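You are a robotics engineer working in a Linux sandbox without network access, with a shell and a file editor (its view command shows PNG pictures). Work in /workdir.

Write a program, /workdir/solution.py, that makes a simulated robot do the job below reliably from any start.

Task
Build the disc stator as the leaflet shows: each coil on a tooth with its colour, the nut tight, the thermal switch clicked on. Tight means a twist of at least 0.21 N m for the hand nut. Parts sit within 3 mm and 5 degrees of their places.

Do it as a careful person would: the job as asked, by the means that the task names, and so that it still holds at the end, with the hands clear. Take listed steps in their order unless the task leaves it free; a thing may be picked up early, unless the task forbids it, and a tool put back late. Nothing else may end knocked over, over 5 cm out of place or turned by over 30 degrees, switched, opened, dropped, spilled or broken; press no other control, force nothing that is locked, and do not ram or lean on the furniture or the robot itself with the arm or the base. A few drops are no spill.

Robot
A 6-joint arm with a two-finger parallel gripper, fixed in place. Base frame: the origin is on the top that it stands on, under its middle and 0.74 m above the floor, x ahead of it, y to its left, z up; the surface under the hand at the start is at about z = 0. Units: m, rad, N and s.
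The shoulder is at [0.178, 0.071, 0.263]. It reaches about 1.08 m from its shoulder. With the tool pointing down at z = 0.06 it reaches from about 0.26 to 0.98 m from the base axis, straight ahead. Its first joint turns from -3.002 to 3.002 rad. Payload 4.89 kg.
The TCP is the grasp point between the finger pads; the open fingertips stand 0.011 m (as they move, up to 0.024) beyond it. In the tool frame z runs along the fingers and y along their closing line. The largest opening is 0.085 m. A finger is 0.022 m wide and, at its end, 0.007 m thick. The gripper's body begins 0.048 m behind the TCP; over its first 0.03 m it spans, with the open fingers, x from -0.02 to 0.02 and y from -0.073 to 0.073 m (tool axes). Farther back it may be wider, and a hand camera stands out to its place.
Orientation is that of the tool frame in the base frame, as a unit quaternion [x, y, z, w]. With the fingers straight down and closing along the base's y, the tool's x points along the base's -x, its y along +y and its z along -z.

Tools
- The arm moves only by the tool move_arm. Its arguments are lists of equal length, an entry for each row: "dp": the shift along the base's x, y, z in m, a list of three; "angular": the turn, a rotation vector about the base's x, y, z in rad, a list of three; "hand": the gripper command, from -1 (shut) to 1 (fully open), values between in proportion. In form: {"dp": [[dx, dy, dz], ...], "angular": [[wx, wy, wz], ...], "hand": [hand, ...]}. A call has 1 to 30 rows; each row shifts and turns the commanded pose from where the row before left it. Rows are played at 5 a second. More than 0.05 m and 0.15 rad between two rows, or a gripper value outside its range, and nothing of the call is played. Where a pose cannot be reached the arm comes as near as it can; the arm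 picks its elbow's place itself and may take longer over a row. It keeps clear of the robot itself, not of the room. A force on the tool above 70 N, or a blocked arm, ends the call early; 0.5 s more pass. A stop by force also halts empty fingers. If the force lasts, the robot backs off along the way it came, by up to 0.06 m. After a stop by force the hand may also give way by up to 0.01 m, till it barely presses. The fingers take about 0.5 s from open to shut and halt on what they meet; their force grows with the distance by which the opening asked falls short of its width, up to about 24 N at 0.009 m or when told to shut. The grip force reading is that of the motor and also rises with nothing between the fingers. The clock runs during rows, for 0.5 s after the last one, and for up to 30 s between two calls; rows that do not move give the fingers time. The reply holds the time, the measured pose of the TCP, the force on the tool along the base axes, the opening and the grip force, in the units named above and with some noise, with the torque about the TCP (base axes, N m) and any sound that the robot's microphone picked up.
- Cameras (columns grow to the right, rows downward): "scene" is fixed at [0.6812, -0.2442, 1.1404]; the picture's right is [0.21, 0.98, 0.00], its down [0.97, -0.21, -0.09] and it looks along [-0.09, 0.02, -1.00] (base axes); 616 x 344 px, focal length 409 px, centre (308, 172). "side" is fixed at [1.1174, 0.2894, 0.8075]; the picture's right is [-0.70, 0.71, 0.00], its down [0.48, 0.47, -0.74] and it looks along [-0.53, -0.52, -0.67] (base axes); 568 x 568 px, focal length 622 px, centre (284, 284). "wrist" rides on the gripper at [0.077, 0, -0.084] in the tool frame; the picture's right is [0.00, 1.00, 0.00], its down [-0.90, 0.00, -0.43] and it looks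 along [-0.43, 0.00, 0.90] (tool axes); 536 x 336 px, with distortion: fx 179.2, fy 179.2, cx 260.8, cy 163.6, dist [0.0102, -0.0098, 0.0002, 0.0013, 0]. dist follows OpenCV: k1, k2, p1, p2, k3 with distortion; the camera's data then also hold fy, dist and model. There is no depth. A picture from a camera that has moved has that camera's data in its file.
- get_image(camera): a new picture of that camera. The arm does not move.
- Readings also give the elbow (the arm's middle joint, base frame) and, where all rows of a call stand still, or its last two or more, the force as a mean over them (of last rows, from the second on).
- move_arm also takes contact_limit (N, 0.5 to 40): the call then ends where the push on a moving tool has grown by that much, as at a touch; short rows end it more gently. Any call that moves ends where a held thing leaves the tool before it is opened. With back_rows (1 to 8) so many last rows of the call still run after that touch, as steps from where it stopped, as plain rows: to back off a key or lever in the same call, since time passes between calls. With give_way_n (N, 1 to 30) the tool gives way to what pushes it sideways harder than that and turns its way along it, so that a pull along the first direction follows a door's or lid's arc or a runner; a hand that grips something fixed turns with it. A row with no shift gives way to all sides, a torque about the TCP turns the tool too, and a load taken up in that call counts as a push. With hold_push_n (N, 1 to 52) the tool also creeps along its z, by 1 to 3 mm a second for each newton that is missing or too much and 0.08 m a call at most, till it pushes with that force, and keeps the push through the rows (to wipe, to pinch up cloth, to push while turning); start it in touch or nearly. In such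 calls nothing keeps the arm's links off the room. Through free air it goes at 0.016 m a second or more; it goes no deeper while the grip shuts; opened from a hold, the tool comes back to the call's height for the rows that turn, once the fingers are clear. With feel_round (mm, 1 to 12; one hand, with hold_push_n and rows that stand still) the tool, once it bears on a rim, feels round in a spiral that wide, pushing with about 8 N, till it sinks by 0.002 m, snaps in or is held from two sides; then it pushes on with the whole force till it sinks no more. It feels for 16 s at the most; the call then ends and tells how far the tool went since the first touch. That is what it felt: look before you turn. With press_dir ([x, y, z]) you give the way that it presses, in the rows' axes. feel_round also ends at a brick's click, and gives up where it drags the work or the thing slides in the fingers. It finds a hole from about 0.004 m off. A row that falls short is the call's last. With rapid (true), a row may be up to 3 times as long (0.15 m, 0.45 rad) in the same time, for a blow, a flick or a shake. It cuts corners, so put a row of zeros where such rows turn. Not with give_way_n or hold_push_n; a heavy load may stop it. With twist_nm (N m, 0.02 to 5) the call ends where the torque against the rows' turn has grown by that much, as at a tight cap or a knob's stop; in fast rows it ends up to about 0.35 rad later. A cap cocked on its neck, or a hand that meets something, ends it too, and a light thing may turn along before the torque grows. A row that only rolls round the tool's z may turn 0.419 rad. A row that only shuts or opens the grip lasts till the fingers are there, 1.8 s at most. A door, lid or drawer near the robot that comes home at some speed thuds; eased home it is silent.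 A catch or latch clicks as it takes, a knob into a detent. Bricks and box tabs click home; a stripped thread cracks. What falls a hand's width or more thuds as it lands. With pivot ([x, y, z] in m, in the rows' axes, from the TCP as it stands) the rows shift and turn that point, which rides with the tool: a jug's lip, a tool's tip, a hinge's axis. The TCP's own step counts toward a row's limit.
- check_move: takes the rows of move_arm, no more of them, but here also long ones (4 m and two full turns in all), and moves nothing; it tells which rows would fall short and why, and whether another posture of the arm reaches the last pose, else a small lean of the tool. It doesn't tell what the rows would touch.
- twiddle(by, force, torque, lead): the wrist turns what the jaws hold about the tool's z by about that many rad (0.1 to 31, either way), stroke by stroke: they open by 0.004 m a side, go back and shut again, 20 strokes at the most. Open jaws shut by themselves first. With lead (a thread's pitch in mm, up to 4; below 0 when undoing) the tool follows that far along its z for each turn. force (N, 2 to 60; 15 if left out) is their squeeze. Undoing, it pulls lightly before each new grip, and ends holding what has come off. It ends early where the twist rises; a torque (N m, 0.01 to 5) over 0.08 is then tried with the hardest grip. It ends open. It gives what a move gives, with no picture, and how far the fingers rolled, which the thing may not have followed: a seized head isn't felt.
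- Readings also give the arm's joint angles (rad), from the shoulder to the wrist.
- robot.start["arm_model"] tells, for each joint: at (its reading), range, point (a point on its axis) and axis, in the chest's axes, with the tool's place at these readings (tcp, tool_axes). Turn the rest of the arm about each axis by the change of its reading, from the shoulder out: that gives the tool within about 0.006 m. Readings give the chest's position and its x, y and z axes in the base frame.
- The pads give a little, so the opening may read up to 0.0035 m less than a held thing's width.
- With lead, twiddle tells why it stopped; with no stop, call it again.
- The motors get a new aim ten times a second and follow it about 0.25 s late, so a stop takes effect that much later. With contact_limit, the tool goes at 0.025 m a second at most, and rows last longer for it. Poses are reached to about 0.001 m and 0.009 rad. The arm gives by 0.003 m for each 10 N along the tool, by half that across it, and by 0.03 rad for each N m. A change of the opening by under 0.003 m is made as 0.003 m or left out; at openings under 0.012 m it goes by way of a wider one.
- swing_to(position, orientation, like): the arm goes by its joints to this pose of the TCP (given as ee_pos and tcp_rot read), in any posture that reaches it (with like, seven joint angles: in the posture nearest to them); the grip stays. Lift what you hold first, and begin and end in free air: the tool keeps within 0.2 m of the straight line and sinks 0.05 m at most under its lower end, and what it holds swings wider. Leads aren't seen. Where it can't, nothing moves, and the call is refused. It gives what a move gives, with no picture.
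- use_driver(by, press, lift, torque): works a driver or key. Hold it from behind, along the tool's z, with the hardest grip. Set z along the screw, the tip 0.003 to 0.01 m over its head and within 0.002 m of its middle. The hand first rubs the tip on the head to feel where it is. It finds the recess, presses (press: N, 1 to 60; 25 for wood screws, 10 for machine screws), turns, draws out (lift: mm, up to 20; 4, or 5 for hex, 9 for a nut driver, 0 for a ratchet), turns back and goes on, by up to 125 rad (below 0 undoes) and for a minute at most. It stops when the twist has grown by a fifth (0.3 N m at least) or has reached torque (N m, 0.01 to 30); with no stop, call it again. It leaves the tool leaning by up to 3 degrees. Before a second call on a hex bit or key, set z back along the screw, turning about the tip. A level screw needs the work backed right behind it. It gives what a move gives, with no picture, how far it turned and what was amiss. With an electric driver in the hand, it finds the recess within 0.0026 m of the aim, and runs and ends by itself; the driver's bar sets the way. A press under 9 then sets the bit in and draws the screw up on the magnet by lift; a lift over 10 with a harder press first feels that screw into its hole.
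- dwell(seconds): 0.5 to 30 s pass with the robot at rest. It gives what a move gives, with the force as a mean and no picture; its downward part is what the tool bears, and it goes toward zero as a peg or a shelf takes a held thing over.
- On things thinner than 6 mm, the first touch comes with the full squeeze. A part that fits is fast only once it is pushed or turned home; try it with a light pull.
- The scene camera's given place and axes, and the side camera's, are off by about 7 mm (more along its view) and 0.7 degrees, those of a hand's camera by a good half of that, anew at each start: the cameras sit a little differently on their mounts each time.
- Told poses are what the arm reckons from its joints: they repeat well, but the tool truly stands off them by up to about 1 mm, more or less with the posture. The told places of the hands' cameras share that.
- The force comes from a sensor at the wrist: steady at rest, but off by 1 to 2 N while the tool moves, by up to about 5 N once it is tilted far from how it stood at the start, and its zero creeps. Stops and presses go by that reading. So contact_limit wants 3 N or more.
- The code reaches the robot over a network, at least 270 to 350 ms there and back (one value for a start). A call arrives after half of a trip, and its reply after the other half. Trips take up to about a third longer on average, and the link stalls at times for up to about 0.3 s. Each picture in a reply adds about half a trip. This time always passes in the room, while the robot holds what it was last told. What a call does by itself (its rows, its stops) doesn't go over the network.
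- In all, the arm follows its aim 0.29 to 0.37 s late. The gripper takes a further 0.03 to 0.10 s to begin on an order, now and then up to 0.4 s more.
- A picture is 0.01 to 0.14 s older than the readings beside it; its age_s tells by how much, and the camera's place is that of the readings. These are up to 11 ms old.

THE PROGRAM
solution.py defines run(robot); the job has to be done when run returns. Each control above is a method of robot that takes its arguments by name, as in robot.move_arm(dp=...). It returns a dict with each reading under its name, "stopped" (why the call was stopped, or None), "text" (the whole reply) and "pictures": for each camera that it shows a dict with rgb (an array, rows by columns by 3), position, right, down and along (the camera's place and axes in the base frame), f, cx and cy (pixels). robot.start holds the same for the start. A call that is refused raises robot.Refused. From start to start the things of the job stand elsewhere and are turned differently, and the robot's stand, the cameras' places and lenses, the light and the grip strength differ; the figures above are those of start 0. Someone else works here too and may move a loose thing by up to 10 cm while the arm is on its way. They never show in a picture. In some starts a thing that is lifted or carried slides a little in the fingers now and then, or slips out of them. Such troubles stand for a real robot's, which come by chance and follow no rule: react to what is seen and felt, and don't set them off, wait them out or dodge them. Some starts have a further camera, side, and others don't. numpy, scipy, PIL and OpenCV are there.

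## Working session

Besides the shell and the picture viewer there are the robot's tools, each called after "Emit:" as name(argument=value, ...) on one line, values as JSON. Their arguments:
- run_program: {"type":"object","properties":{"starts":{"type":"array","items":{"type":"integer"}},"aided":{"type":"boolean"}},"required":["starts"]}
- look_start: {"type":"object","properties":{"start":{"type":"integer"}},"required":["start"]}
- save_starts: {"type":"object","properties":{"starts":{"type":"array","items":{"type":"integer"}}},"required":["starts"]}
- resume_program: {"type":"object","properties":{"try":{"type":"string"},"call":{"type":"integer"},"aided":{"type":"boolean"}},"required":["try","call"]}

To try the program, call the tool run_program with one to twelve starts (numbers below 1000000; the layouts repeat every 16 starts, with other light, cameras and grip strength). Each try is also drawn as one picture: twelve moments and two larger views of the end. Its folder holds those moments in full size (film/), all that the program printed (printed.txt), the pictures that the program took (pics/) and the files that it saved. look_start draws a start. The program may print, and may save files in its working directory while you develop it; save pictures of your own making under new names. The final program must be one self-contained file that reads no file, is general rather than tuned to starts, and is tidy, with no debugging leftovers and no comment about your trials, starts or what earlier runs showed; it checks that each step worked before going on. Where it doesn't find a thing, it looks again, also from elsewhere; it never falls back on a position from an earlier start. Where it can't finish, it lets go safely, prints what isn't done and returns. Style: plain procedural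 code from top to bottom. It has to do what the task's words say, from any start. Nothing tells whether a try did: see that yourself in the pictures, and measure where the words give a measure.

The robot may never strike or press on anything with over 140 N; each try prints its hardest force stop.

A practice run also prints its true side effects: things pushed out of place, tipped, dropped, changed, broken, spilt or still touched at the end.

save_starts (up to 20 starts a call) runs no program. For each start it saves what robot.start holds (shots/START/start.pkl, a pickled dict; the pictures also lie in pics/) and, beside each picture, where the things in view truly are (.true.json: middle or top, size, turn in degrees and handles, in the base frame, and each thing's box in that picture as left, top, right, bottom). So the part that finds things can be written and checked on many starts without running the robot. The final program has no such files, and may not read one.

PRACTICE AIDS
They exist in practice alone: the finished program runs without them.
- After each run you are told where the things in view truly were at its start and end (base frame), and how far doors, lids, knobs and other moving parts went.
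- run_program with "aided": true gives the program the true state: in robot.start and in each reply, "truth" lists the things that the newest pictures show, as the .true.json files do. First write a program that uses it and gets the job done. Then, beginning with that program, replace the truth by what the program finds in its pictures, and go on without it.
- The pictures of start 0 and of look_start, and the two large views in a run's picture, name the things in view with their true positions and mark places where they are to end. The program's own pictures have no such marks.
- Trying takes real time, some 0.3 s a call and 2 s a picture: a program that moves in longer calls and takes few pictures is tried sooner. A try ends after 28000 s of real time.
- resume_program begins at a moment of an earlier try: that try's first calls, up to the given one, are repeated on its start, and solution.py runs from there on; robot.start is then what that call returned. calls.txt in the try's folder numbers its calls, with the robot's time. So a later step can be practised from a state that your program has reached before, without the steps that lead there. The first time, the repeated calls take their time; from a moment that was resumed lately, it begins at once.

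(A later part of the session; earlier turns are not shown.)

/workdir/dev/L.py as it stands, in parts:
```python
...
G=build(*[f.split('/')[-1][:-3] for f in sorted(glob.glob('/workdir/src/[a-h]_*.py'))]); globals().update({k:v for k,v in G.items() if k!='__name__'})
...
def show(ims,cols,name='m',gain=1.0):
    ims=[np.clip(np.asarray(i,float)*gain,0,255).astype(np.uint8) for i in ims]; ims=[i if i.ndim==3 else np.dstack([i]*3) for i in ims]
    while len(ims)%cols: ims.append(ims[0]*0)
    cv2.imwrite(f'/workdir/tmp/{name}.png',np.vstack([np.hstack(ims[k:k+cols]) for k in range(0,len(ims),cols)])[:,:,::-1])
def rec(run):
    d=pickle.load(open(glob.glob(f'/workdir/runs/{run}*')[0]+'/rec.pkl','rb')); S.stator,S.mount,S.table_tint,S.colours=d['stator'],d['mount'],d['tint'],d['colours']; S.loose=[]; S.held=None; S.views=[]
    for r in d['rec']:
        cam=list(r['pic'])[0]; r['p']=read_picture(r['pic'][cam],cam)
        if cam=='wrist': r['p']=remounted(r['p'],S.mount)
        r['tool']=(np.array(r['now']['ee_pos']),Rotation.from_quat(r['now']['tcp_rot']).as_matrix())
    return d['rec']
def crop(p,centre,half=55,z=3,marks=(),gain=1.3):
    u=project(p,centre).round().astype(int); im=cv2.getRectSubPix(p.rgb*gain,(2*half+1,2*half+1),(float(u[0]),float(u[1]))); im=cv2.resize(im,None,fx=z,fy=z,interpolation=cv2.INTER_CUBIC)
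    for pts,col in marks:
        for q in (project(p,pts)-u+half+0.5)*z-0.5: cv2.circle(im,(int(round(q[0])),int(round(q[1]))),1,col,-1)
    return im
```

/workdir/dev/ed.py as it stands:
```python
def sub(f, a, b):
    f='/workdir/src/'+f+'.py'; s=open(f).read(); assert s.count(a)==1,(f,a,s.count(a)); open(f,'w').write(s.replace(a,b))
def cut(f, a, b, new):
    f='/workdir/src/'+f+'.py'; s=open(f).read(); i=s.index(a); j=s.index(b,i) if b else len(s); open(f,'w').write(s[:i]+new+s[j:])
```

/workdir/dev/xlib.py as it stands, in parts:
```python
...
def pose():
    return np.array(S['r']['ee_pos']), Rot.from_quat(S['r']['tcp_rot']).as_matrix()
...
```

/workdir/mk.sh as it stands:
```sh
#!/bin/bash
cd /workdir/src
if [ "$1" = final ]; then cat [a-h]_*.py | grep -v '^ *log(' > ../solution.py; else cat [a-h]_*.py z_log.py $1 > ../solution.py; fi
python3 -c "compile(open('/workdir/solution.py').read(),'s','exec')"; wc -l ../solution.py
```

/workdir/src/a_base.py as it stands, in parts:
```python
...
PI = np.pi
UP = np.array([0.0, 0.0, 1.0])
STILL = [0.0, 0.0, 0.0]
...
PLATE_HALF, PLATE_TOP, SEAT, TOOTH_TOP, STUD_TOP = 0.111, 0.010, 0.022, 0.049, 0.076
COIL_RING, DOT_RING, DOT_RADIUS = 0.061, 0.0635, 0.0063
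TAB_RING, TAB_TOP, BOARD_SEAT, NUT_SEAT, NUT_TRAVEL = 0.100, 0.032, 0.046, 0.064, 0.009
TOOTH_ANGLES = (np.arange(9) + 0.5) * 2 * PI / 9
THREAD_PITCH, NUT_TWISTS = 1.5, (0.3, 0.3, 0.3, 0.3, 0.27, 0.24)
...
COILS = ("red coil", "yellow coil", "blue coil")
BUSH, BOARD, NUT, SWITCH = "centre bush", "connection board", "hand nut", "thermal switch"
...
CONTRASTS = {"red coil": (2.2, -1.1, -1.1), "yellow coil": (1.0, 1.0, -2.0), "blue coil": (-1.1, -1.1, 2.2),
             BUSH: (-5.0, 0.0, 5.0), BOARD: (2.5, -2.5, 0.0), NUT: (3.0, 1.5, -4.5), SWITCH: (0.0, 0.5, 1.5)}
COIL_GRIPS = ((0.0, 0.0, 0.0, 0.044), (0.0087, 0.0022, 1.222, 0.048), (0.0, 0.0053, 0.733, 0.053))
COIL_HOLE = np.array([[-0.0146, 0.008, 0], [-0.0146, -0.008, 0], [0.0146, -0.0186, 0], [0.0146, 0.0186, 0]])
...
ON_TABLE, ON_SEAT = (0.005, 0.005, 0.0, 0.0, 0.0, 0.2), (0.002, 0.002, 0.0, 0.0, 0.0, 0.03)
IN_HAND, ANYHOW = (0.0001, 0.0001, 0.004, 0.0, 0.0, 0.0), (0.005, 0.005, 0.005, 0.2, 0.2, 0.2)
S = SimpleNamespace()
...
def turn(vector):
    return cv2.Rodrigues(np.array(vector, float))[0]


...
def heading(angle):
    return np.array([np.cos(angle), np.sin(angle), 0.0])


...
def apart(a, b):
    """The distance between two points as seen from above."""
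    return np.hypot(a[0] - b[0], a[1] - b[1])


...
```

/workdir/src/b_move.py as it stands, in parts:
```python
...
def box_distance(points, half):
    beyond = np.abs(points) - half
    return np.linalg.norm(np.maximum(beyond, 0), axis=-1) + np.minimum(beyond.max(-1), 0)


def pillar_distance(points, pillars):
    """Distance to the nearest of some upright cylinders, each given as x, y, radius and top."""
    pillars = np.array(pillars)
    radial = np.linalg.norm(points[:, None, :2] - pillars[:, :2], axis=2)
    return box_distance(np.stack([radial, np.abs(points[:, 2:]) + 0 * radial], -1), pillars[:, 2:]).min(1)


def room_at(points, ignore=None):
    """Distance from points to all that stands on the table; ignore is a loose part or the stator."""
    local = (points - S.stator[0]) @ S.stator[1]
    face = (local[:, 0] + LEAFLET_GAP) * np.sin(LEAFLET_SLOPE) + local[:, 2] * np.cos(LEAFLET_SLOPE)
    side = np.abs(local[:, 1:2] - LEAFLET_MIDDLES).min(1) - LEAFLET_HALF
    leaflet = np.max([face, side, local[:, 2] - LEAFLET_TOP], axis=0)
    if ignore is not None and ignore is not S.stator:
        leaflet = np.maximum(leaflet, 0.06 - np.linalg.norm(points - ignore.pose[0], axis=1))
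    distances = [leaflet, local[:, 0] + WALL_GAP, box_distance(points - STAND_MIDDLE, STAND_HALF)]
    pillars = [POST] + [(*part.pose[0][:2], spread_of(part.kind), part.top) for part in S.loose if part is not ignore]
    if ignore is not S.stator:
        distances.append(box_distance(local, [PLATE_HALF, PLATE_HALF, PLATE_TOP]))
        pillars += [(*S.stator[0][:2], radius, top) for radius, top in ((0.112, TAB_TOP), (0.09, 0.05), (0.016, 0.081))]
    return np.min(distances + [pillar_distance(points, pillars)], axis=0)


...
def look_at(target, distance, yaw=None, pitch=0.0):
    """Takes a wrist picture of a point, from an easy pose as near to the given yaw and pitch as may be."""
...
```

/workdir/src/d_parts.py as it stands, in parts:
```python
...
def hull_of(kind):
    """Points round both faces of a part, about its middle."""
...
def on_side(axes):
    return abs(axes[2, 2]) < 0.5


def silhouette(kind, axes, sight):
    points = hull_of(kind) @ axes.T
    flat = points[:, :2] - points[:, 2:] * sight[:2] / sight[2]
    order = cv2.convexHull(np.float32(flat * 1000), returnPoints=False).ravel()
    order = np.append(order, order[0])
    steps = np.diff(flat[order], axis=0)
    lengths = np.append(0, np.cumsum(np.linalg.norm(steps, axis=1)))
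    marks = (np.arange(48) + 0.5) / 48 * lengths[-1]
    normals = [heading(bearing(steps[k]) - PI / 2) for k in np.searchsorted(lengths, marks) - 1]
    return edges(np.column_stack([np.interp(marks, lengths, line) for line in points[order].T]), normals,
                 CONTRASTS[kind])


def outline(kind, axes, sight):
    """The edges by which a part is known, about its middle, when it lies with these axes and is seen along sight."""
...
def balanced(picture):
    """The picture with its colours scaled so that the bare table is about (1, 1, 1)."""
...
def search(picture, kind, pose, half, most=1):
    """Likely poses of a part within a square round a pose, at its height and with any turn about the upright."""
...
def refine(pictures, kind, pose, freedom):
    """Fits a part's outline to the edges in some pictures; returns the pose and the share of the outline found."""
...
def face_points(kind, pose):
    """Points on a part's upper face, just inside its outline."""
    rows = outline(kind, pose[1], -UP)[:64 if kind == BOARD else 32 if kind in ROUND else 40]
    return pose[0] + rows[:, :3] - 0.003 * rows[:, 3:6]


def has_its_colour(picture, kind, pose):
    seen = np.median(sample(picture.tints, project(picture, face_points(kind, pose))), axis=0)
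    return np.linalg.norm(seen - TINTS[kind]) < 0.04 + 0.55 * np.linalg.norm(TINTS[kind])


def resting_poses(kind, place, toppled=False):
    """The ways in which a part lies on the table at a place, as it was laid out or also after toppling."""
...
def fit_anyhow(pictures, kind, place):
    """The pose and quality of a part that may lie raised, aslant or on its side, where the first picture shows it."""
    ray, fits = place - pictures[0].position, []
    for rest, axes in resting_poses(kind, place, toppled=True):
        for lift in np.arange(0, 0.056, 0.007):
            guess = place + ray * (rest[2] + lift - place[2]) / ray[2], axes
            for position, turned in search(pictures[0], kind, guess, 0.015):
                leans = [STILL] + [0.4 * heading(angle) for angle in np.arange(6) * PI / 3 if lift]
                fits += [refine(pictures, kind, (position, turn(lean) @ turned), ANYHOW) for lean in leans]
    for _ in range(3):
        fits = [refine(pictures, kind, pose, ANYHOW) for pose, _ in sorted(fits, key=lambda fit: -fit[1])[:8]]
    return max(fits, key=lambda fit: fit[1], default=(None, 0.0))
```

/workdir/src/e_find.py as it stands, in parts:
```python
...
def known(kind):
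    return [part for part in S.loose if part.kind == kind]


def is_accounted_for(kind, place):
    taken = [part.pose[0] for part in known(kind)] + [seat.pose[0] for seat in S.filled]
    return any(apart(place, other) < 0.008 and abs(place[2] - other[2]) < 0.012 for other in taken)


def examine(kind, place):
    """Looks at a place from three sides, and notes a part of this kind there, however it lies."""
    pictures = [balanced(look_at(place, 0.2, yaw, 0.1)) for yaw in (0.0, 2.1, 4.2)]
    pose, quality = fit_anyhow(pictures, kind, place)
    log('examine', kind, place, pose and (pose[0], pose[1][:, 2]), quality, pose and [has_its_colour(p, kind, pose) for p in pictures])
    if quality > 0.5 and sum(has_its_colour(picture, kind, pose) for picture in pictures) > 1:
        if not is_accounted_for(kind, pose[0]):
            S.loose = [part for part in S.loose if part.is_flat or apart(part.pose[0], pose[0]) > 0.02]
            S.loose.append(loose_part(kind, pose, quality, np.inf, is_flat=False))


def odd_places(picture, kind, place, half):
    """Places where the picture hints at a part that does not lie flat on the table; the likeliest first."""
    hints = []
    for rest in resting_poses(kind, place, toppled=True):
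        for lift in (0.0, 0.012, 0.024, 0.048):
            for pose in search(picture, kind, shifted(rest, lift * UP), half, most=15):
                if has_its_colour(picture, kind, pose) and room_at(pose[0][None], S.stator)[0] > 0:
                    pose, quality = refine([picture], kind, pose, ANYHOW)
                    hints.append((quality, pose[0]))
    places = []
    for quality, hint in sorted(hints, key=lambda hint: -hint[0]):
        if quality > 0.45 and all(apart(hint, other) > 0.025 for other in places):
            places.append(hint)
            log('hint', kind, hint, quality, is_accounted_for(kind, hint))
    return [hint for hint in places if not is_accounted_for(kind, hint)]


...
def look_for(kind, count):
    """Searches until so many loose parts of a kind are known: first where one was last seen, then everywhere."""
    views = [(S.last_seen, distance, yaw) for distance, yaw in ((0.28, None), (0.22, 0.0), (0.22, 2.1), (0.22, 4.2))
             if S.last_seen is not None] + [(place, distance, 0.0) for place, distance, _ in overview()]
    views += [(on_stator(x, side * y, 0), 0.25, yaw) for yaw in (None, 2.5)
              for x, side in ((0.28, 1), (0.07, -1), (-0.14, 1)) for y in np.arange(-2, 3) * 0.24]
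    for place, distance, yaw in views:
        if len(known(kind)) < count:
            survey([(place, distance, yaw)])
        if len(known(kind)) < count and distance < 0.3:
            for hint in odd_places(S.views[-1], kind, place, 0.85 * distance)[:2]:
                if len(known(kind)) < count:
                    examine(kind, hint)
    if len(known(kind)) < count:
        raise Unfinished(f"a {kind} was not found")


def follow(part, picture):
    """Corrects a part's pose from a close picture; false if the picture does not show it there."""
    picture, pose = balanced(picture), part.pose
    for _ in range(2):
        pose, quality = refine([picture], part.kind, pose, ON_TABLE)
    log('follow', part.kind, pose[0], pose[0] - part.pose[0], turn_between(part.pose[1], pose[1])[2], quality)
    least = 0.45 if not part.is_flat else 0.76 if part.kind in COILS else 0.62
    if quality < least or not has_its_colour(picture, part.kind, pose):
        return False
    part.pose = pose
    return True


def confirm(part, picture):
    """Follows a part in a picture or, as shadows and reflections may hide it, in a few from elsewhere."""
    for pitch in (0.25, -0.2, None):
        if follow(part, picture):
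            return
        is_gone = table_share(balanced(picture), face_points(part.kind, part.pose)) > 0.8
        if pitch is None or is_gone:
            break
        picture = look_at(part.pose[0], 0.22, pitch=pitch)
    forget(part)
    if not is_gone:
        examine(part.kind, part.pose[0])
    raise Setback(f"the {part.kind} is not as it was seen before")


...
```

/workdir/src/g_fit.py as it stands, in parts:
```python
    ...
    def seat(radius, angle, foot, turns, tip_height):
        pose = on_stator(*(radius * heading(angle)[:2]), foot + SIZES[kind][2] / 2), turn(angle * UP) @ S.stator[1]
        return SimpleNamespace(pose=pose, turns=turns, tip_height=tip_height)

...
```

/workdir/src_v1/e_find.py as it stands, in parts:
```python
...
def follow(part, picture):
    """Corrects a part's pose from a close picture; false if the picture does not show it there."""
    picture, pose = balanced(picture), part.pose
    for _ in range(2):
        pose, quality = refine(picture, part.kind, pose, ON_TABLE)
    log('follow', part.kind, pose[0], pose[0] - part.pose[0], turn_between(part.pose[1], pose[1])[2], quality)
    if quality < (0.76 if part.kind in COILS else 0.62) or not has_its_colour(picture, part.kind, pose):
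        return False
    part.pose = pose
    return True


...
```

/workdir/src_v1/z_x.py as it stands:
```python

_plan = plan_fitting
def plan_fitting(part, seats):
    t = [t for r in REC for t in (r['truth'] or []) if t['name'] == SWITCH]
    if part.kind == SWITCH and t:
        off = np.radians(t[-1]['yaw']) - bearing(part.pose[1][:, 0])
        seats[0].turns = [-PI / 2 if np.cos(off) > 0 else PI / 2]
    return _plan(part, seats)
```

View /workdir/tmp/m.png

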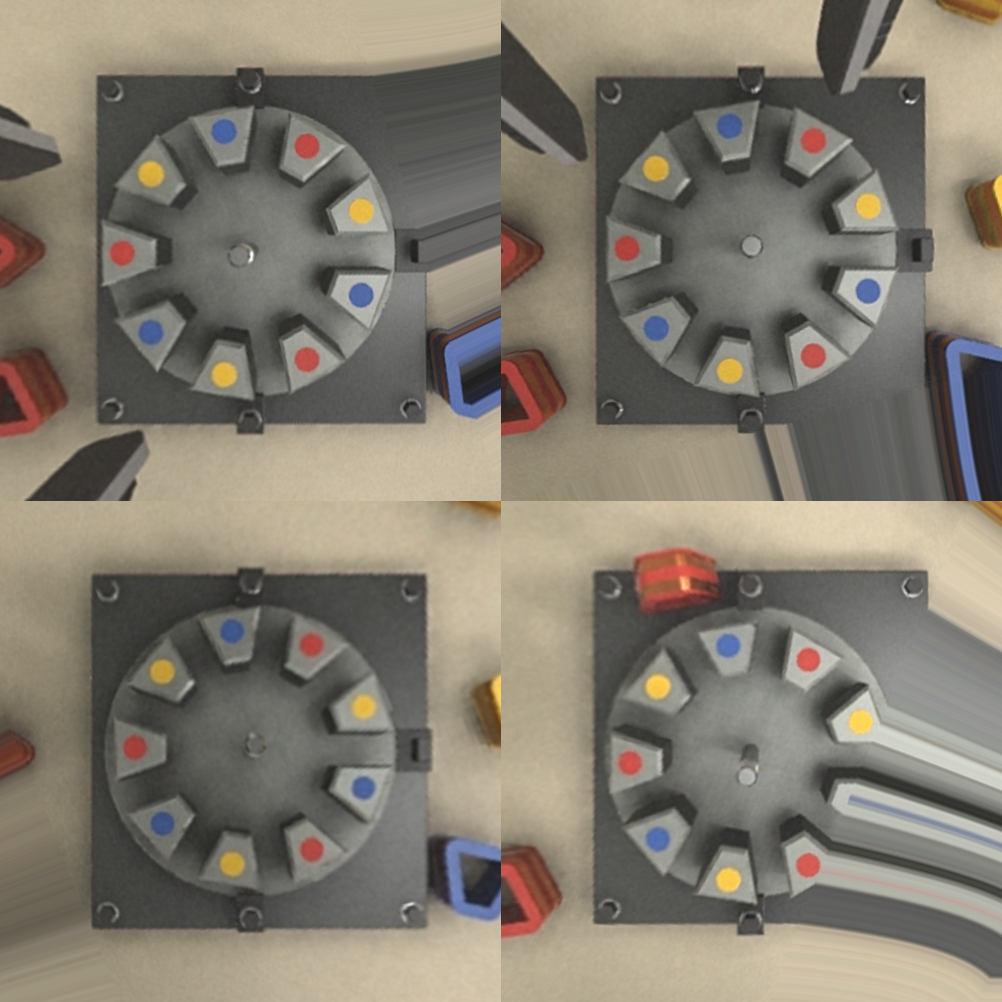

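```bash
cd /workdir/dev; cat > e1.py <<'E'
from ed import *
sub('a_base','''TOOTH_ANGLES =''','''STATOR_PILLARS = ((0, 0, 0.088, 0.05), (0, 0, 0.045, 0.065), (0, 0, 0.016, 0.081), (0.1, 0, 0.015, 0.032),
                  (0, 0.1, 0.013, 0.032), (0, -0.1, 0.013, 0.032))
TOOTH_ANGLES =''')
sub('a_base','TAB_RING, TAB_TOP, BOARD_SEAT, NUT_SEAT, NUT_TRAVEL = 0.100, 0.032, 0.046, 0.064, 0.009','TAB_RING, BOARD_SEAT, NUT_SEAT, NUT_TRAVEL = 0.100, 0.046, 0.064, 0.009')
sub('b_move','''        distances.append(box_distance(local, [PLATE_HALF, PLATE_HALF, PLATE_TOP]))
        pillars += [(*S.stator[0][:2], radius, top) for radius, top in ((0.112, TAB_TOP), (0.09, 0.05), (0.016, 0.081))]
''','''        distances += [box_distance(local, [PLATE_HALF, PLATE_HALF, PLATE_TOP]), pillar_distance(local, STATOR_PILLARS)]
''')
E
python3 e1.py; grep -n TAB_TOP ../src/*.py; grep -nE "INJECT|examine|hint" ../runs/034_start60/log.txt | head -30 | cut -c1-200;  grep -nE "INJECT|examine|hint|follow centre" ../runs/034_start65/log.txt | head -40 | cut -c1-200
```

```text
13:110 c60 p16 INJECT red coil side [0.4911 0.0147 0.] (((0.484 0.016 0.022) 90) ((0.484 0.016 0.022) 90))
19:120 c66 p18 hint red coil [0.6022 -0.114 0.0103] 0.9875 True
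20:120 c66 p18 hint red coil [0.4836 0.0157 0.0256] 0.9375 False
21:120 c66 p18 hint red coil [0.5834 -0.0661 0.0726] 0.6042 False
22:155 c75 p21 examine red coil [0.4836 0.0157 0.0256] ([0.4838 0.0153 0.0255] [0.1532 0.9881 0.0158]) 0.9306 (True True True)
62:399 c182 p41 INJECT yellow coil edge [0.5323 -0.151 0.] (((0.558 -0.059 0.012) 180) ((0.558 -0.059 0.012) 180))
112:679 c311 p68 INJECT blue coil edge [0.4725 -0.2122 0.] (((0.449 -0.136 0.02) 90) ((0.449 -0.136 0.02) 90))
118:686 c317 p70 hint blue coil [0.4084 -0.1062 0.0104] 1 True
120:710 c320 p71 hint blue coil [0.6081 -0.3122 0.0234] 0.625 False
121:710 c320 p71 hint blue coil [0.4049 -0.0985 0.0119] 0.5417 False
122:735 c329 p74 examine blue coil [0.6081 -0.3122 0.0234] ([0.5909 -0.312 0.0356] [0.5278 0.8485 -0.0385]) 0.2847 (False False False)
123:763 c339 p77 examine blue coil [0.4049 -0.0985 0.0119] ([0.408 -0.1068 0.0112] [-0.0048 0.0701 0.9975]) 0.9625 (True True True)
125:778 c342 p78 hint blue coil [0.3883 -0.0742 0.0826] 0.6667 False
126:778 c342 p78 hint blue coil [0.4182 -0.1059 0.0354] 0.5417 False
127:778 c342 p78 hint blue coil [0.3658 -0.0244 0.077] 0.5 False
128:807 c351 p81 examine blue coil [0.3883 -0.0742 0.0826] ([0.4118 -0.107 0.0114] [-0.1024 -0.0075 0.9947]) 0.5958 (True True True)
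129:836 c361 p84 examine blue coil [0.4182 -0.1059 0.0354] ([0.4079 -0.1065 0.0111] [0.0306 0.0518 0.9982]) 0.9708 (True True True)
131:849 c364 p85 hint blue coil [0.4086 -0.107 0.0125] 1 True
132:849 c364 p85 hint blue coil [0.4765 -0.3632 0.028] 0.5833 False
133:849 c364 p85 hint blue coil [0.42 -0.147 0.0617] 0.4583 False
134:883 c374 p88 examine blue coil [0.4765 -0.3632 0.028] ([0.4736 -0.3388 0.0355] [0.8636 0.5024 0.042]) 0.2569 (False False False)
135:911 c384 p91 examine blue coil [0.42 -0.147 0.0617] ([0.4302 -0.125 0.013] [-0.9138 0.3911 0.1098]) 0.3889 (False False False)
145:1014 c412 p100 hint blue coil [0.3987 -0.1117 0.0013] 0.8375 False
146:1014 c412 p100 hint blue coil [0.4448 -0.0779 0.0537] 0.5417 False
147:1050 c421 p103 examine blue coil [0.3987 -0.1117 0.0013] ([0.4083 -0.1065 0.0108] [-0.0161 0.0356 0.9992]) 0.9792 (True True True)
148:1083 c431 p106 examine blue coil [0.4448 -0.0779 0.0537] ([0.4392 -0.1097 0.0125] [0.5663 0.4702 0.6769]) 0.2167 (False False False)
150:1090 c434 p107 hint blue coil [0.4074 -0.1065 0.0116] 1 True
155:1166 c444 p111 hint blue coil [0.4082 -0.1051 0.0106] 0.9875 True
156:1166 c444 p111 hint blue coil [0.4543 -0.1301 0.0124] 0.5208 False
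157:1208 c454 p114 examine blue coil [0.4543 -0.1301 0.0124] ([0.4603 -0.1378 0.0222] [-0.9006 0.4212 -0.107]) 0.3472 (True True False)
13:103 c64 p16 INJECT red coil side [0.7004 -0.175 0.] (((0.695 -0.174 0.022) 90) ((0.695 -0.174 0.022) 90))
19:110 c70 p18 hint red coil [0.6963 -0.1682 0.0129] 0.6875 False
20:154 c80 p21 examine red coil [0.6963 -0.1682 0.0129] ([0.6952 -0.1739 0.0233] [0.1326 0.9911 0.009]) 0.8125 (True True True)
58:341 c189 p36 INJECT yellow coil side [0.8505 -0.1153 0.] (((0.843 -0.116 0.022) 90) ((0.843 -0.116 0.022) 90))
64:349 c195 p38 hint yellow coil [0.845 -0.1191 0.0496] 0.9167 False
65:392 c205 p41 examine yellow coil [0.845 -0.1191 0.0496] ([0.8425 -0.1157 0.0271] [0.0206 0.9998 -0.0036]) 0.8194 (True True True)
98:544 c295 p55 INJECT blue coil edge [0.4037 -0.2454 0.] (((0.383 -0.335 0.012) 0) ((0.383 -0.335 0.012) 0))
126:656 c372 p68 follow centre bush [0.7618 -0.3273 0.012] [-0.0007 0.0022 0.] 0 0.625
129:676 c382 p68 INJECT centre bush side [0.7303 -0.2651 0.] (((0.725 -0.263 0.017) 90) ((0.725 -0.263 0.017) 90))
133:683 c388 p70 hint centre bush [0.4907 -0.3133 0.0017] 0.6875 False
134:706 c397 p73 examine centre bush [0.4907 -0.3133 0.0017] ([0.4796 -0.293 0.0373] [-0.7199 0.5189 0.461]) 0.5208 (False True False)
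136:722 c401 p74 hint centre bush [0.7277 -0.2647 0.0151] 0.6042 False
137:722 c401 p74 hint centre bush [0.8373 -0.2386 -0.] 0.5417 False
138:722 c401 p74 hint centre bush [0.6279 -0.268 0.0895] 0.5208 False
139:722 c401 p74 hint centre bush [0.5392 -0.3228 0.0355] 0.5 False
140:722 c401 p74 hint centre bush [0.5776 -0.2577 0.0716] 0.5 False
141:742 c410 p77 examine centre bush [0.7277 -0.2647 0.0151] ([0.7266 -0.2637 0.0165] [0.3658 0.9302 -0.0298]) 0.5417 (True True True)
143:750 c414 p78 follow centre bush [0.7264 -0.2612 0.0165] [-0.0001 0.0025 0.] 0.1847 0.3542
147:757 c420 p80 hint centre bush [0.4993 -0.1978 0.0249] 0.5417 False
148:757 c420 p80 hint centre bush [0.5523 -0.2366 0.0251] 0.4792 False
149:787 c430 p83 examine centre bush [0.4993 -0.1978 0.0249] ([0.5014 -0.1872 0.042] [0.6446 0.761 0.0727]) 0.4167 (False False False)
150:815 c440 p86 examine centre bush [0.5523 -0.2366 0.0251] ([0.5718 -0.2469 0.0418] [0.6158 0.7868 0.0408]) 0.3958 (False False False)
152:831 c444 p87 hint centre bush [0.7304 -0.2653 0.0225] 0.625 False
153:831 c444 p87 hint centre bush [0.5041 -0.2724 -0.0115] 0.5 False
154:831 c444 p87 hint centre bush [0.8348 -0.2425 0.0182] 0.5 False
155:831 c444 p87 hint centre bush [0.5364 -0.3255 0.0369] 0.4792 False
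156:831 c444 p87 hint centre bush [0.5366 -0.2522 0.0533] 0.4583 False
157:851 c453 p90 examine centre bush [0.7304 -0.2653 0.0225] ([0.7281 -0.2645 0.0187] [0.365 0.9307 -0.0237]) 0.5486 (True True True)
159:860 c457 p91 follow centre bush [0.7216 -0.2687 0.0187] [-0.0065 -0.0042 0.] -0.228 0.25
163:867 c463 p93 hint centre bush [0.4908 -0.1928 0.0172] 0.5 False
164:867 c463 p93 hint centre bush [0.5569 -0.2616 0.0274] 0.5 False
165:867 c463 p93 hint centre bush [0.4983 -0.2927 0.0109] 0.4792 False
166:897 c473 p96 examine centre bush [0.4908 -0.1928 0.0172] ([0.5018 -0.1847 0.0431] [-0.4274 0.9005 -0.0798]) 0.4236 (False False False)
167:925 c483 p99 examine centre bush [0.5569 -0.2616 0.0274] ([0.5699 -0.2472 0.0494] [0.566 0.8162 -0.1164]) 0.4514 (False False False)
169:941 c487 p100 hint centre bush [0.7255 -0.2646 0.012] 0.6875 False
170:941 c487 p100 hint centre bush [0.5787 -0.2574 0.0733] 0.5625 False
171:941 c487 p100 hint centre bush [0.5467 -0.2603 0.041] 0.5417 False
172:961 c496 p103 examine centre bush [0.7255 -0.2646 0.012] ([0.728 -0.2652 0.0205] [0.3977 0.9146 -0.0732]) 0.5417 (True True True)
174:970 c500 p104 follow centre bush [0.7219 -0.2704 0.0205] [-0.0061 -0.0052 0.] -0.09512 0.2917
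178:976 c506 p106 hint centre bush [0.497 -0.1974 0.0239] 0.5417 False
```

```bash
cd /workdir/dev; cat > t2.py <<'E'
from L import *
import itertools
def test(run,kind,idx,true,variants):
    R=rec(run); P=[balanced(R[i]['p']) for i in idx]
    old=G['CONTRASTS'][kind]
    for v in variants:
        G['CONTRASTS'][kind]=v
        best=max((refine(P[:3],kind,(true,turn(y*UP)@ax),ANYHOW) for _,ax in resting_poses(kind,true,True)[1:] for y in np.arange(24)*PI/12),key=lambda f:f[1])
        for _ in range(2): best=refine(P[:3],kind,best[0],ANYHOW)
        print(kind,v,(best[0][0]-true)*1000,best[0][1][2],round(best[1],2),[round(refine([p],kind,best[0],ON_TABLE)[1],2) for p in P])
    G['CONTRASTS'][kind]=old
    return [crop(R[i]['p'],best[0][0],half=40,z=3,marks=[(best[0][0]+outline(kind,best[0][1],best[0][0]-R[i]['p'].position)[:,:3],(0,255,0))]) for i in idx]
a=test('034_start60','blue coil',[112,113,114,89,90],np.array([0.449,-0.136,0.02]),[(-1.1,-1.1,2.2),(0,-2,0),(-0.5,-1.5,1),(-1,-1,-1),(-0.5,-2,0.5)])
b=test('034_start65',BUSH,[75,76,77,78,74],np.array([0.725,-0.263,0.017]),[(-5,0,5),(0,-2,0),(-2.5,-1,2.5),(-5,-1,5),(-4,0,2.5),(-2.5,0,0)])
c=test('034_start65','red coil',[19,20,21,22,18],np.array([0.695,-0.174,0.022]),[(2.2,-1.1,-1.1),(0,-2,0),(1.1,-1.5,-0.5),(2.2,-2.1,-1.1)])
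d=test('034_start58','red coil',[19,20,21,18,18],np.array([0.67,-0.33,0.032]),[(2.2,-1.1,-1.1),(0,-2,0),(1.1,-1.5,-0.5),(2.2,-2.1,-1.1)])
show(a+b+c+d,5)
E
python3 t2.py
```

```text
blue coil (-1.1, -1.1, 2.2) [ 0.477 -0.11   4.016] [0.325 0.946 0.016] 0.6 [np.float64(0.6), np.float64(0.77), np.float64(0.35), np.float64(0.25), np.float64(0.6)]
blue coil (0, -2, 0) [ 0.297 -0.049 -0.617] [ 0.354  0.935 -0.018] 0.47 [np.float64(0.56), np.float64(0.56), np.float64(0.46), np.float64(0.38), np.float64(0.73)]
blue coil (-0.5, -1.5, 1) [0.36  0.008 1.255] [ 0.358  0.933 -0.017] 0.56 [np.float64(0.54), np.float64(0.65), np.float64(0.46), np.float64(0.42), np.float64(0.75)]
blue coil (-1, -1, -1) [ 0.414  0.064 -2.408] [ 0.339  0.941 -0.025] 0.47 [np.float64(0.6), np.float64(0.58), np.float64(0.42), np.float64(0.42), np.float64(0.69)]
blue coil (-0.5, -2, 0.5) [0.326 0.057 0.867] [ 0.346  0.938 -0.015] 0.53 [np.float64(0.65), np.float64(0.69), np.float64(0.52), np.float64(0.38), np.float64(0.81)]
centre bush (-5, 0, 5) [ 1.531 -0.68   0.342] [-0.799 -0.6   -0.036] 0.51 [np.float64(0.56), np.float64(0.69), np.float64(0.33), np.float64(0.35), np.float64(0.56)]
centre bush (0, -2, 0) [ 0.022 -0.299  0.712] [-0.961  0.276 -0.02 ] 0.32 [np.float64(0.38), np.float64(0.35), np.float64(0.31), np.float64(0.73), np.float64(0.46)]
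centre bush (-2.5, -1, 2.5) [ 0.114 -0.217  1.593] [-0.975 -0.219  0.018] 0.23 [np.float64(0.33), np.float64(0.19), np.float64(0.19), np.float64(0.58), np.float64(0.31)]
centre bush (-5, -1, 5) [-1.279  0.403  0.577] [-0.914 -0.406 -0.021] 0.51 [np.float64(0.67), np.float64(0.65), np.float64(0.48), np.float64(0.46), np.float64(0.54)]
centre bush (-4, 0, 2.5) [ 0.062 -0.177  1.281] [-0.744  0.668  0.021] 0.46 [np.float64(0.44), np.float64(0.5), np.float64(0.35), np.float64(0.62), np.float64(0.5)]
centre bush (-2.5, 0, 0) [ 0.054 -0.398  1.85 ] [-0.905  0.423  0.046] 0.44 [np.float64(0.44), np.float64(0.46), np.float64(0.5), np.float64(0.67), np.float64(0.54)]
red coil (2.2, -1.1, -1.1) [0.285 0.094 1.326] [-1.    -0.027  0.009] 0.81 [np.float64(0.9), np.float64(0.83), np.float64(0.75), np.float64(0.48), np.float64(0.71)]
red coil (0, -2, 0) [ 0.508 -0.014 -0.554] [-1.    -0.026  0.006] 0.78 [np.float64(0.77), np.float64(0.9), np.float64(0.83), np.float64(0.67), np.float64(0.85)]
red coil (1.1, -1.5, -0.5) [0.205 0.048 0.33 ] [-0.999 -0.046  0.008] 0.85 [np.float64(0.83), np.float64(0.88), np.float64(0.88), np.float64(0.67), np.float64(0.92)]
red coil (2.2, -2.1, -1.1) [0.438 0.014 0.15 ] [-1.    -0.014  0.009] 0.88 [np.float64(0.96), np.float64(0.92), np.float64(0.85), np.float64(0.65), np.float64(0.9)]
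red coil (2.2, -1.1, -1.1) [-0.608  0.192  2.286] [-0.998  0.054  0.013] 0.82 [np.float64(0.77), np.float64(0.88), np.float64(0.81), np.float64(0.81), np.float64(0.81)]
red coil (0, -2, 0) [ 0.568  8.529 16.15 ] [ 0.898  0.408 -0.164] 0.22 [np.float64(0.31), np.float64(0.23), np.float64(0.27), np.float64(0.19), np.float64(0.19)]
red coil (1.1, -1.5, -0.5) [-0.645  2.013  2.329] [0.535 0.845 0.006] 0.55 [np.float64(0.5), np.float64(0.67), np.float64(0.56), np.float64(0.38), np.float64(0.38)]
red coil (2.2, -2.1, -1.1) [-0.328  2.944  3.319] [-0.959  0.285  0.008] 0.69 [np.float64(0.71), np.float64(0.75), np.float64(0.79), np.float64(0.6), np.float64(0.6)]
```

View /workdir/tmp/m.png

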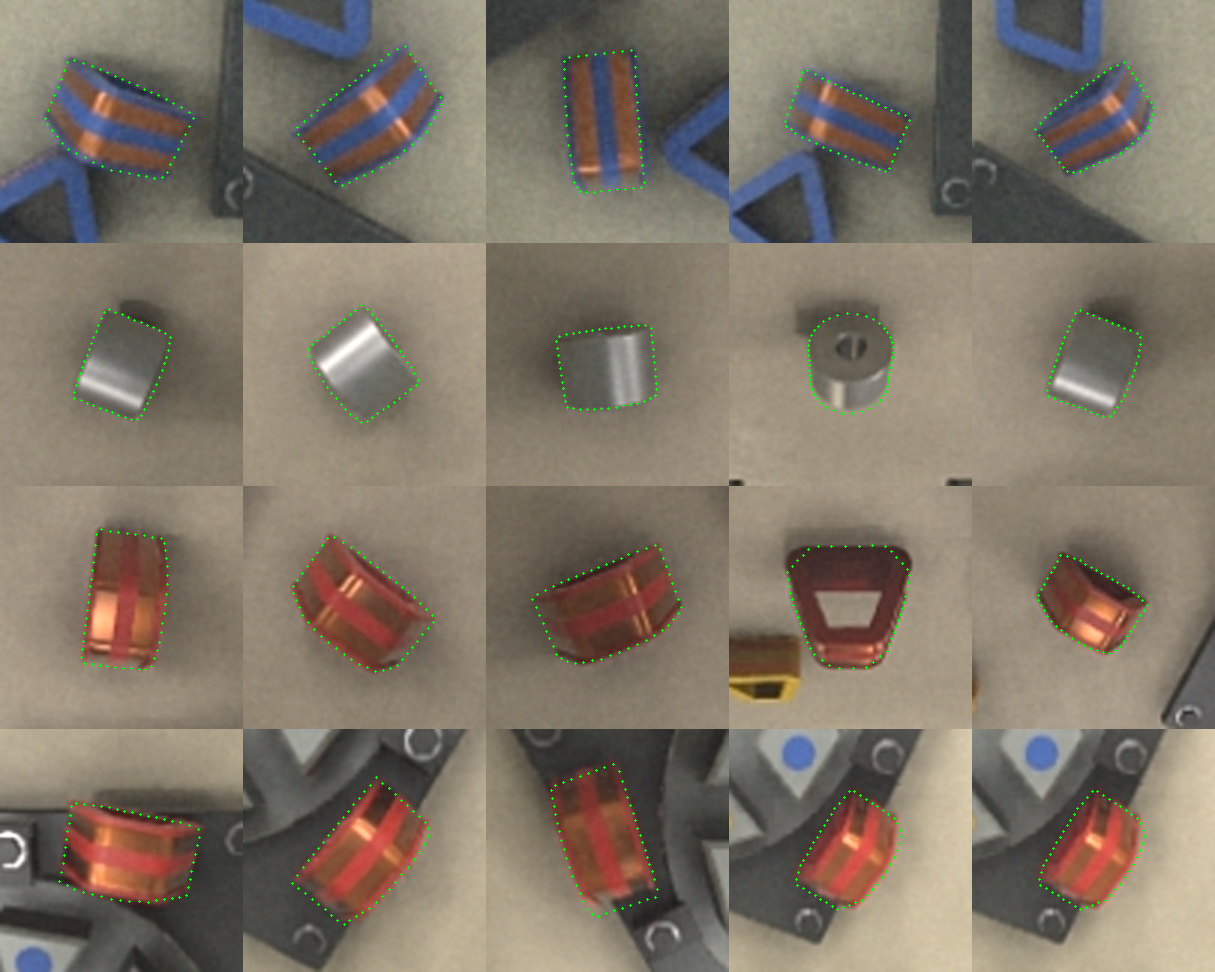

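```bash
cd /workdir/dev; cat > e2.py <<'E'
from ed import *
sub('d_parts','''    """Points on a part's upper face, just inside its outline."""
''','''    """Points on a part's upper face, just inside its outline, or on its waist if it lies on its side."""
    if kind != SWITCH and on_side(pose[1]):
        waist = (hull_of(kind) * [1, 1, 0]) @ pose[1].T
        return pose[0] + waist[waist[:, 2] > 0.5 * waist[:, 2].max()]
''')
sub('d_parts','''        fits = [refine(pictures, kind, pose, ANYHOW) for pose, _ in sorted(fits, key=lambda fit: -fit[1])[:8]]
''','''        poses = [pose for pose, _ in sorted(fits, key=lambda fit: -fit[1])[:8]]
        poses = [(position, axes if axes[2, 2] > 0 else axes @ turn([PI, 0, 0])) for position, axes in poses]
        fits = [refine(pictures, kind, pose, ANYHOW) for pose in poses]
''')
sub('e_find','''def is_accounted_for(kind, place):
    taken = [part.pose[0] for part in known(kind)] + [seat.pose[0] for seat in S.filled]
    return any(apart(place, other) < 0.008 and abs(place[2] - other[2]) < 0.012 for other in taken)
''','''def is_accounted_for(kind, place, picture):
    """Whether a known part of this kind, loose or fitted, shows in the picture where this place does."""
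    sight = (place - picture.position) / np.linalg.norm(place - picture.position)
    taken = [part.pose[0] for part in known(kind)] + [seat.pose[0] for seat in S.filled]
    return any(np.linalg.norm(np.cross(other - place, sight)) < 0.012 for other in taken)
''')
sub('e_find','''    if quality > 0.5 and sum(has_its_colour(picture, kind, pose) for picture in pictures) > 1:
        if not is_accounted_for(kind, pose[0]):
''','''    if quality > 0.45 and all(has_its_colour(picture, kind, pose) for picture in pictures):
        if not all(is_accounted_for(kind, pose[0], picture) for picture in pictures):
''')
sub('e_find',"is_accounted_for(kind, hint))","is_accounted_for(kind, hint, picture))")
sub('e_find',"if not is_accounted_for(kind, hint)]","if not is_accounted_for(kind, hint, picture)]")
sub('e_find','''    picture, pose = balanced(picture), part.pose
    for _ in range(2):
''','''    picture, pose = balanced(picture), part.pose
    if not part.is_flat:
        return has_its_colour(picture, part.kind, pose)
    for _ in range(2):
''')
sub('e_find','''    least = 0.45 if not part.is_flat else 0.76 if part.kind in COILS else 0.62
    if quality < least or''','''    if quality < (0.76 if part.kind in COILS else 0.62) or''')
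E
python3 e2.py; cat > t3.py <<'E'
from L import *
G['log']=lambda *a: print(*a)
for run,kind,idx in (('034_start60','blue coil',(70,71,78)),('034_start65',BUSH,(70,74))):
    R=rec(run); S.filled=[]
    for i in idx:
        p=balanced(R[i]['p']); t=time.time()
        place=p.position+p.axes@[0,-0.2,1]*(p.position[2]/-(p.axes@[0,-0.2,1])[2])
        print(run,i,place); odd_places(p,kind,place,0.2); print(time.time()-t)
R=rec('034_start60'); P=[balanced(R[i]['p']) for i in (112,113,114)]
f=fit_anyhow(P,'blue coil',np.array([0.4543,-0.1301,0.0124])); print(f,[has_its_colour(p,'blue coil',f[0]) for p in P])
R=rec('034_start65'); P=[balanced(R[i]['p']) for i in (75,76,77,78)]
f=fit_anyhow(P[:3],BUSH,np.array([0.7277,-0.2647,0.0151])); print(f,[has_its_colour(p,BUSH,f[0]) for p in P])
E
python3 t3.py
```

```text
034_start60 70 [ 0.475 -0.213  0.   ]
hint blue coil [ 0.408 -0.106  0.01 ] 1.0 False
6.246587038040161
034_start60 71 [ 0.472 -0.214  0.   ]
hint blue coil [ 0.408 -0.105  0.01 ] 0.9625 False
hint blue coil [ 0.602 -0.295  0.02 ] 0.5416666666666666 False
hint blue coil [ 0.652 -0.285  0.022] 0.5416666666666666 False
9.064263105392456
034_start60 78 [ 0.474 -0.213  0.   ]
hint blue coil [ 0.394 -0.1    0.01 ] 0.625 False
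hint blue coil [ 0.362 -0.02   0.033] 0.5833333333333334 False
hint blue coil [ 0.413 -0.115  0.064] 0.5 False
9.006294250488281
034_start65 70 [ 0.731 -0.262  0.   ]
hint centre bush [ 0.562 -0.246 -0.01 ] 0.5625 False
hint centre bush [ 0.545 -0.068  0.013] 0.5 False
2.1073219776153564
034_start65 74 [ 0.733 -0.267  0.   ]
hint centre bush [ 0.612 -0.251  0.07 ] 0.6875 False
hint centre bush [ 0.728 -0.265  0.015] 0.5625 False
hint centre bush [ 0.822 -0.236  0.023] 0.5625 False
hint centre bush [ 0.569 -0.257  0.027] 0.4583333333333333 False
hint centre bush [ 0.527 -0.26   0.027] 0.4583333333333333 False
2.3160438537597656
((array([ 0.46 , -0.138,  0.03 ]), array([[-0.071, -0.382, -0.921],
       [-0.104, -0.916,  0.388],
       [-0.992,  0.124,  0.025]])), np.float64(0.3333333333333333)) [np.False_, np.True_, np.False_]
((array([ 0.727, -0.264,  0.017]), array([[ 0.758, -0.542, -0.364],
       [-0.274,  0.242, -0.931],
       [ 0.592,  0.805,  0.035]])), np.float64(0.5347222222222222)) [np.True_, np.True_, np.True_, np.True_]
```

```bash
cd /workdir/dev; cat > e3.py <<'E'
from ed import *
sub('a_base','COIL_GRIPS =','''SIDE_CONTRASTS = {**CONTRASTS, "blue coil": (-0.3, -2.0, 0.8)}
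COIL_GRIPS =''')
sub('d_parts','''                 CONTRASTS[kind])''','''                 SIDE_CONTRASTS[kind])''')
E
python3 e3.py; python3 t3.py
```

```text
034_start60 70 [ 0.475 -0.213  0.   ]
hint blue coil [ 0.408 -0.106  0.01 ] 1.0 False
6.172839164733887
034_start60 71 [ 0.472 -0.214  0.   ]
hint blue coil [ 0.408 -0.105  0.01 ] 0.9625 False
hint blue coil [ 0.428 -0.12   0.036] 0.4791666666666667 False
9.12244462966919
034_start60 78 [ 0.474 -0.213  0.   ]
hint blue coil [ 0.45  -0.136  0.017] 0.6041666666666666 False
hint blue coil [ 0.359 -0.014  0.03 ] 0.5625 False
hint blue coil [ 0.408 -0.103 -0.004] 0.5125 False
9.23290205001831
034_start65 70 [ 0.731 -0.262  0.   ]
hint centre bush [ 0.562 -0.246 -0.01 ] 0.5625 False
hint centre bush [ 0.545 -0.068  0.013] 0.5 False
2.2253215312957764
034_start65 74 [ 0.733 -0.267  0.   ]
hint centre bush [ 0.612 -0.251  0.07 ] 0.6875 False
hint centre bush [ 0.728 -0.265  0.015] 0.5625 False
hint centre bush [ 0.822 -0.236  0.023] 0.5625 False
hint centre bush [ 0.569 -0.257  0.027] 0.4583333333333333 False
hint centre bush [ 0.527 -0.26   0.027] 0.4583333333333333 False
2.3801982402801514
((array([ 0.455, -0.136, -0.001]), array([[ 0.022,  0.383,  0.924],
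       [ 0.039,  0.923, -0.384],
       [-0.999,  0.045,  0.005]])), np.float64(0.3611111111111111)) [np.False_, np.True_, np.False_]
((array([ 0.727, -0.264,  0.017]), array([[ 0.758, -0.542, -0.364],
       [-0.274,  0.242, -0.931],
       [ 0.592,  0.805,  0.035]])), np.float64(0.5347222222222222)) [np.True_, np.True_, np.True_, np.True_]
```

```bash
cd /workdir/dev; cat > e4.py <<'E'
from ed import *
sub('d_parts','''search(pictures[0], kind, guess, 0.015):
                leans = [STILL] + [0.4 * heading(angle) for angle in np.arange(6) * PI / 3 if lift]''','''search(pictures[0], kind, guess, 0.015, most=3):
                leans = [STILL] + [0.4 * heading(a) for a in np.arange(6) * PI / 3 if lift and not on_side(axes)]''')
E
python3 e4.py; cat > t4.py <<'E'
from L import *
R=rec('034_start60'); 
for idx in ((112,113,114),(113,114,112),(114,112,113),(89,90,91)):
  P=[balanced(R[i]['p']) for i in idx]
  for pl in ([0.4543,-0.1301,0.0124],[0.45,-0.136,0.017]):
    t=time.time(); f=fit_anyhow(P,'blue coil',np.array(pl)); print(f[0][0],f[0][1][2],f[1],[has_its_colour(p,'blue coil',f[0]) for p in P],time.time()-t)
E
python3 t4.py
```

```text
[ 0.455 -0.136 -0.001] [-0.999  0.045  0.005] 0.3611111111111111 [np.False_, np.True_, np.False_] 7.217488050460815
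[ 0.445 -0.13   0.022] [-0.451  0.425  0.785] 0.32916666666666666 [np.True_, np.True_, np.False_] 6.797865152359009
[ 0.449 -0.136  0.021] [ 0.344 -0.939  0.016] 0.5486111111111112 [np.True_, np.True_, np.True_] 7.1998512744903564
[ 0.449 -0.136  0.021] [ 0.342 -0.94   0.016] 0.5347222222222222 [np.True_, np.True_, np.True_] 6.798957347869873
[ 0.449 -0.136  0.021] [ 0.354 -0.935  0.018] 0.5 [np.True_, np.True_, np.True_] 6.8031675815582275
[ 0.449 -0.136  0.021] [ 0.343 -0.939  0.016] 0.5416666666666666 [np.True_, np.True_, np.True_] 6.42766809463501
[ 0.443 -0.13   0.016] [0.472 0.881 0.023] 0.3472222222222222 [np.False_, np.False_, np.False_] 7.105284929275513
[ 0.451 -0.134  0.02 ] [ 0.799 -0.601  0.02 ] 0.5208333333333334 [np.True_, np.True_, np.True_] 7.235783338546753
```

```bash
cd /workdir/dev; cat > e5.py <<'E'
from ed import *
sub('d_parts','''            for position, turned in search(pictures[0], kind, guess, 0.015, most=3):''','''            for position, turned in sum((search(picture, kind, guess, 0.015) for picture in pictures), []):''')
sub('e_find','''def examine(kind, place):
    """Looks at a place from three sides, and notes a part of this kind there, however it lies."""
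    pictures = [balanced(look_at(place, 0.2, yaw, 0.1)) for yaw in (0.0, 2.1, 4.2)]
''','''def examine(kind, place, picture):
    """Looks from three more sides at a place seen in a picture, and notes a part of this kind, however it lies."""
    pictures = [picture] + [balanced(look_at(place, 0.2, yaw, 0.1)) for yaw in (0.0, 2.1, 4.2)]
''')
sub('e_find','''    if quality > 0.45 and all(has_its_colour(picture, kind, pose) for picture in pictures):
        if not all(is_accounted_for(kind, pose[0], picture) for picture in pictures):''','''    if quality > 0.45 and sum(has_its_colour(view, kind, pose) for view in pictures) > 2:
        if not all(is_accounted_for(kind, pose[0], view) for view in pictures):''')
sub('e_find','examine(kind, hint)','examine(kind, hint, S.views[-1])')
sub('e_find','examine(part.kind, part.pose[0])','examine(part.kind, part.pose[0], balanced(picture))')
E
python3 e5.py; cat > t4.py <<'E'
from L import *
R=rec('034_start60'); 
for idx,pl in (((111,112,113,114),[0.4543,-0.1301,0.0124]),((78,112,113,114),[0.45,-0.136,0.017]),((78,89,90,91),[0.45,-0.136,0.017])):
    P=[balanced(R[i]['p']) for i in idx]
    t=time.time(); f=fit_anyhow(P,'blue coil',np.array(pl)); print(f[0][0],f[0][1][2],f[1],[has_its_colour(p,'blue coil',f[0]) for p in P],time.time()-t)
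E
python3 t4.py; cd ..; ./mk.sh z_x.py
```

```text
[ 0.45  -0.135  0.024] [-1.     0.008  0.01 ] 0.4791666666666667 [np.True_, np.True_, np.True_, np.True_] 21.54849100112915
[ 0.45  -0.136  0.021] [ 0.304 -0.953  0.001] 0.484375 [np.True_, np.True_, np.True_, np.True_] 20.935545206069946
[ 0.45  -0.137  0.02 ] [0.308 0.951 0.033] 0.6041666666666666 [np.True_, np.True_, np.True_, np.True_] 19.28380012512207
1374 ../solution.py
```

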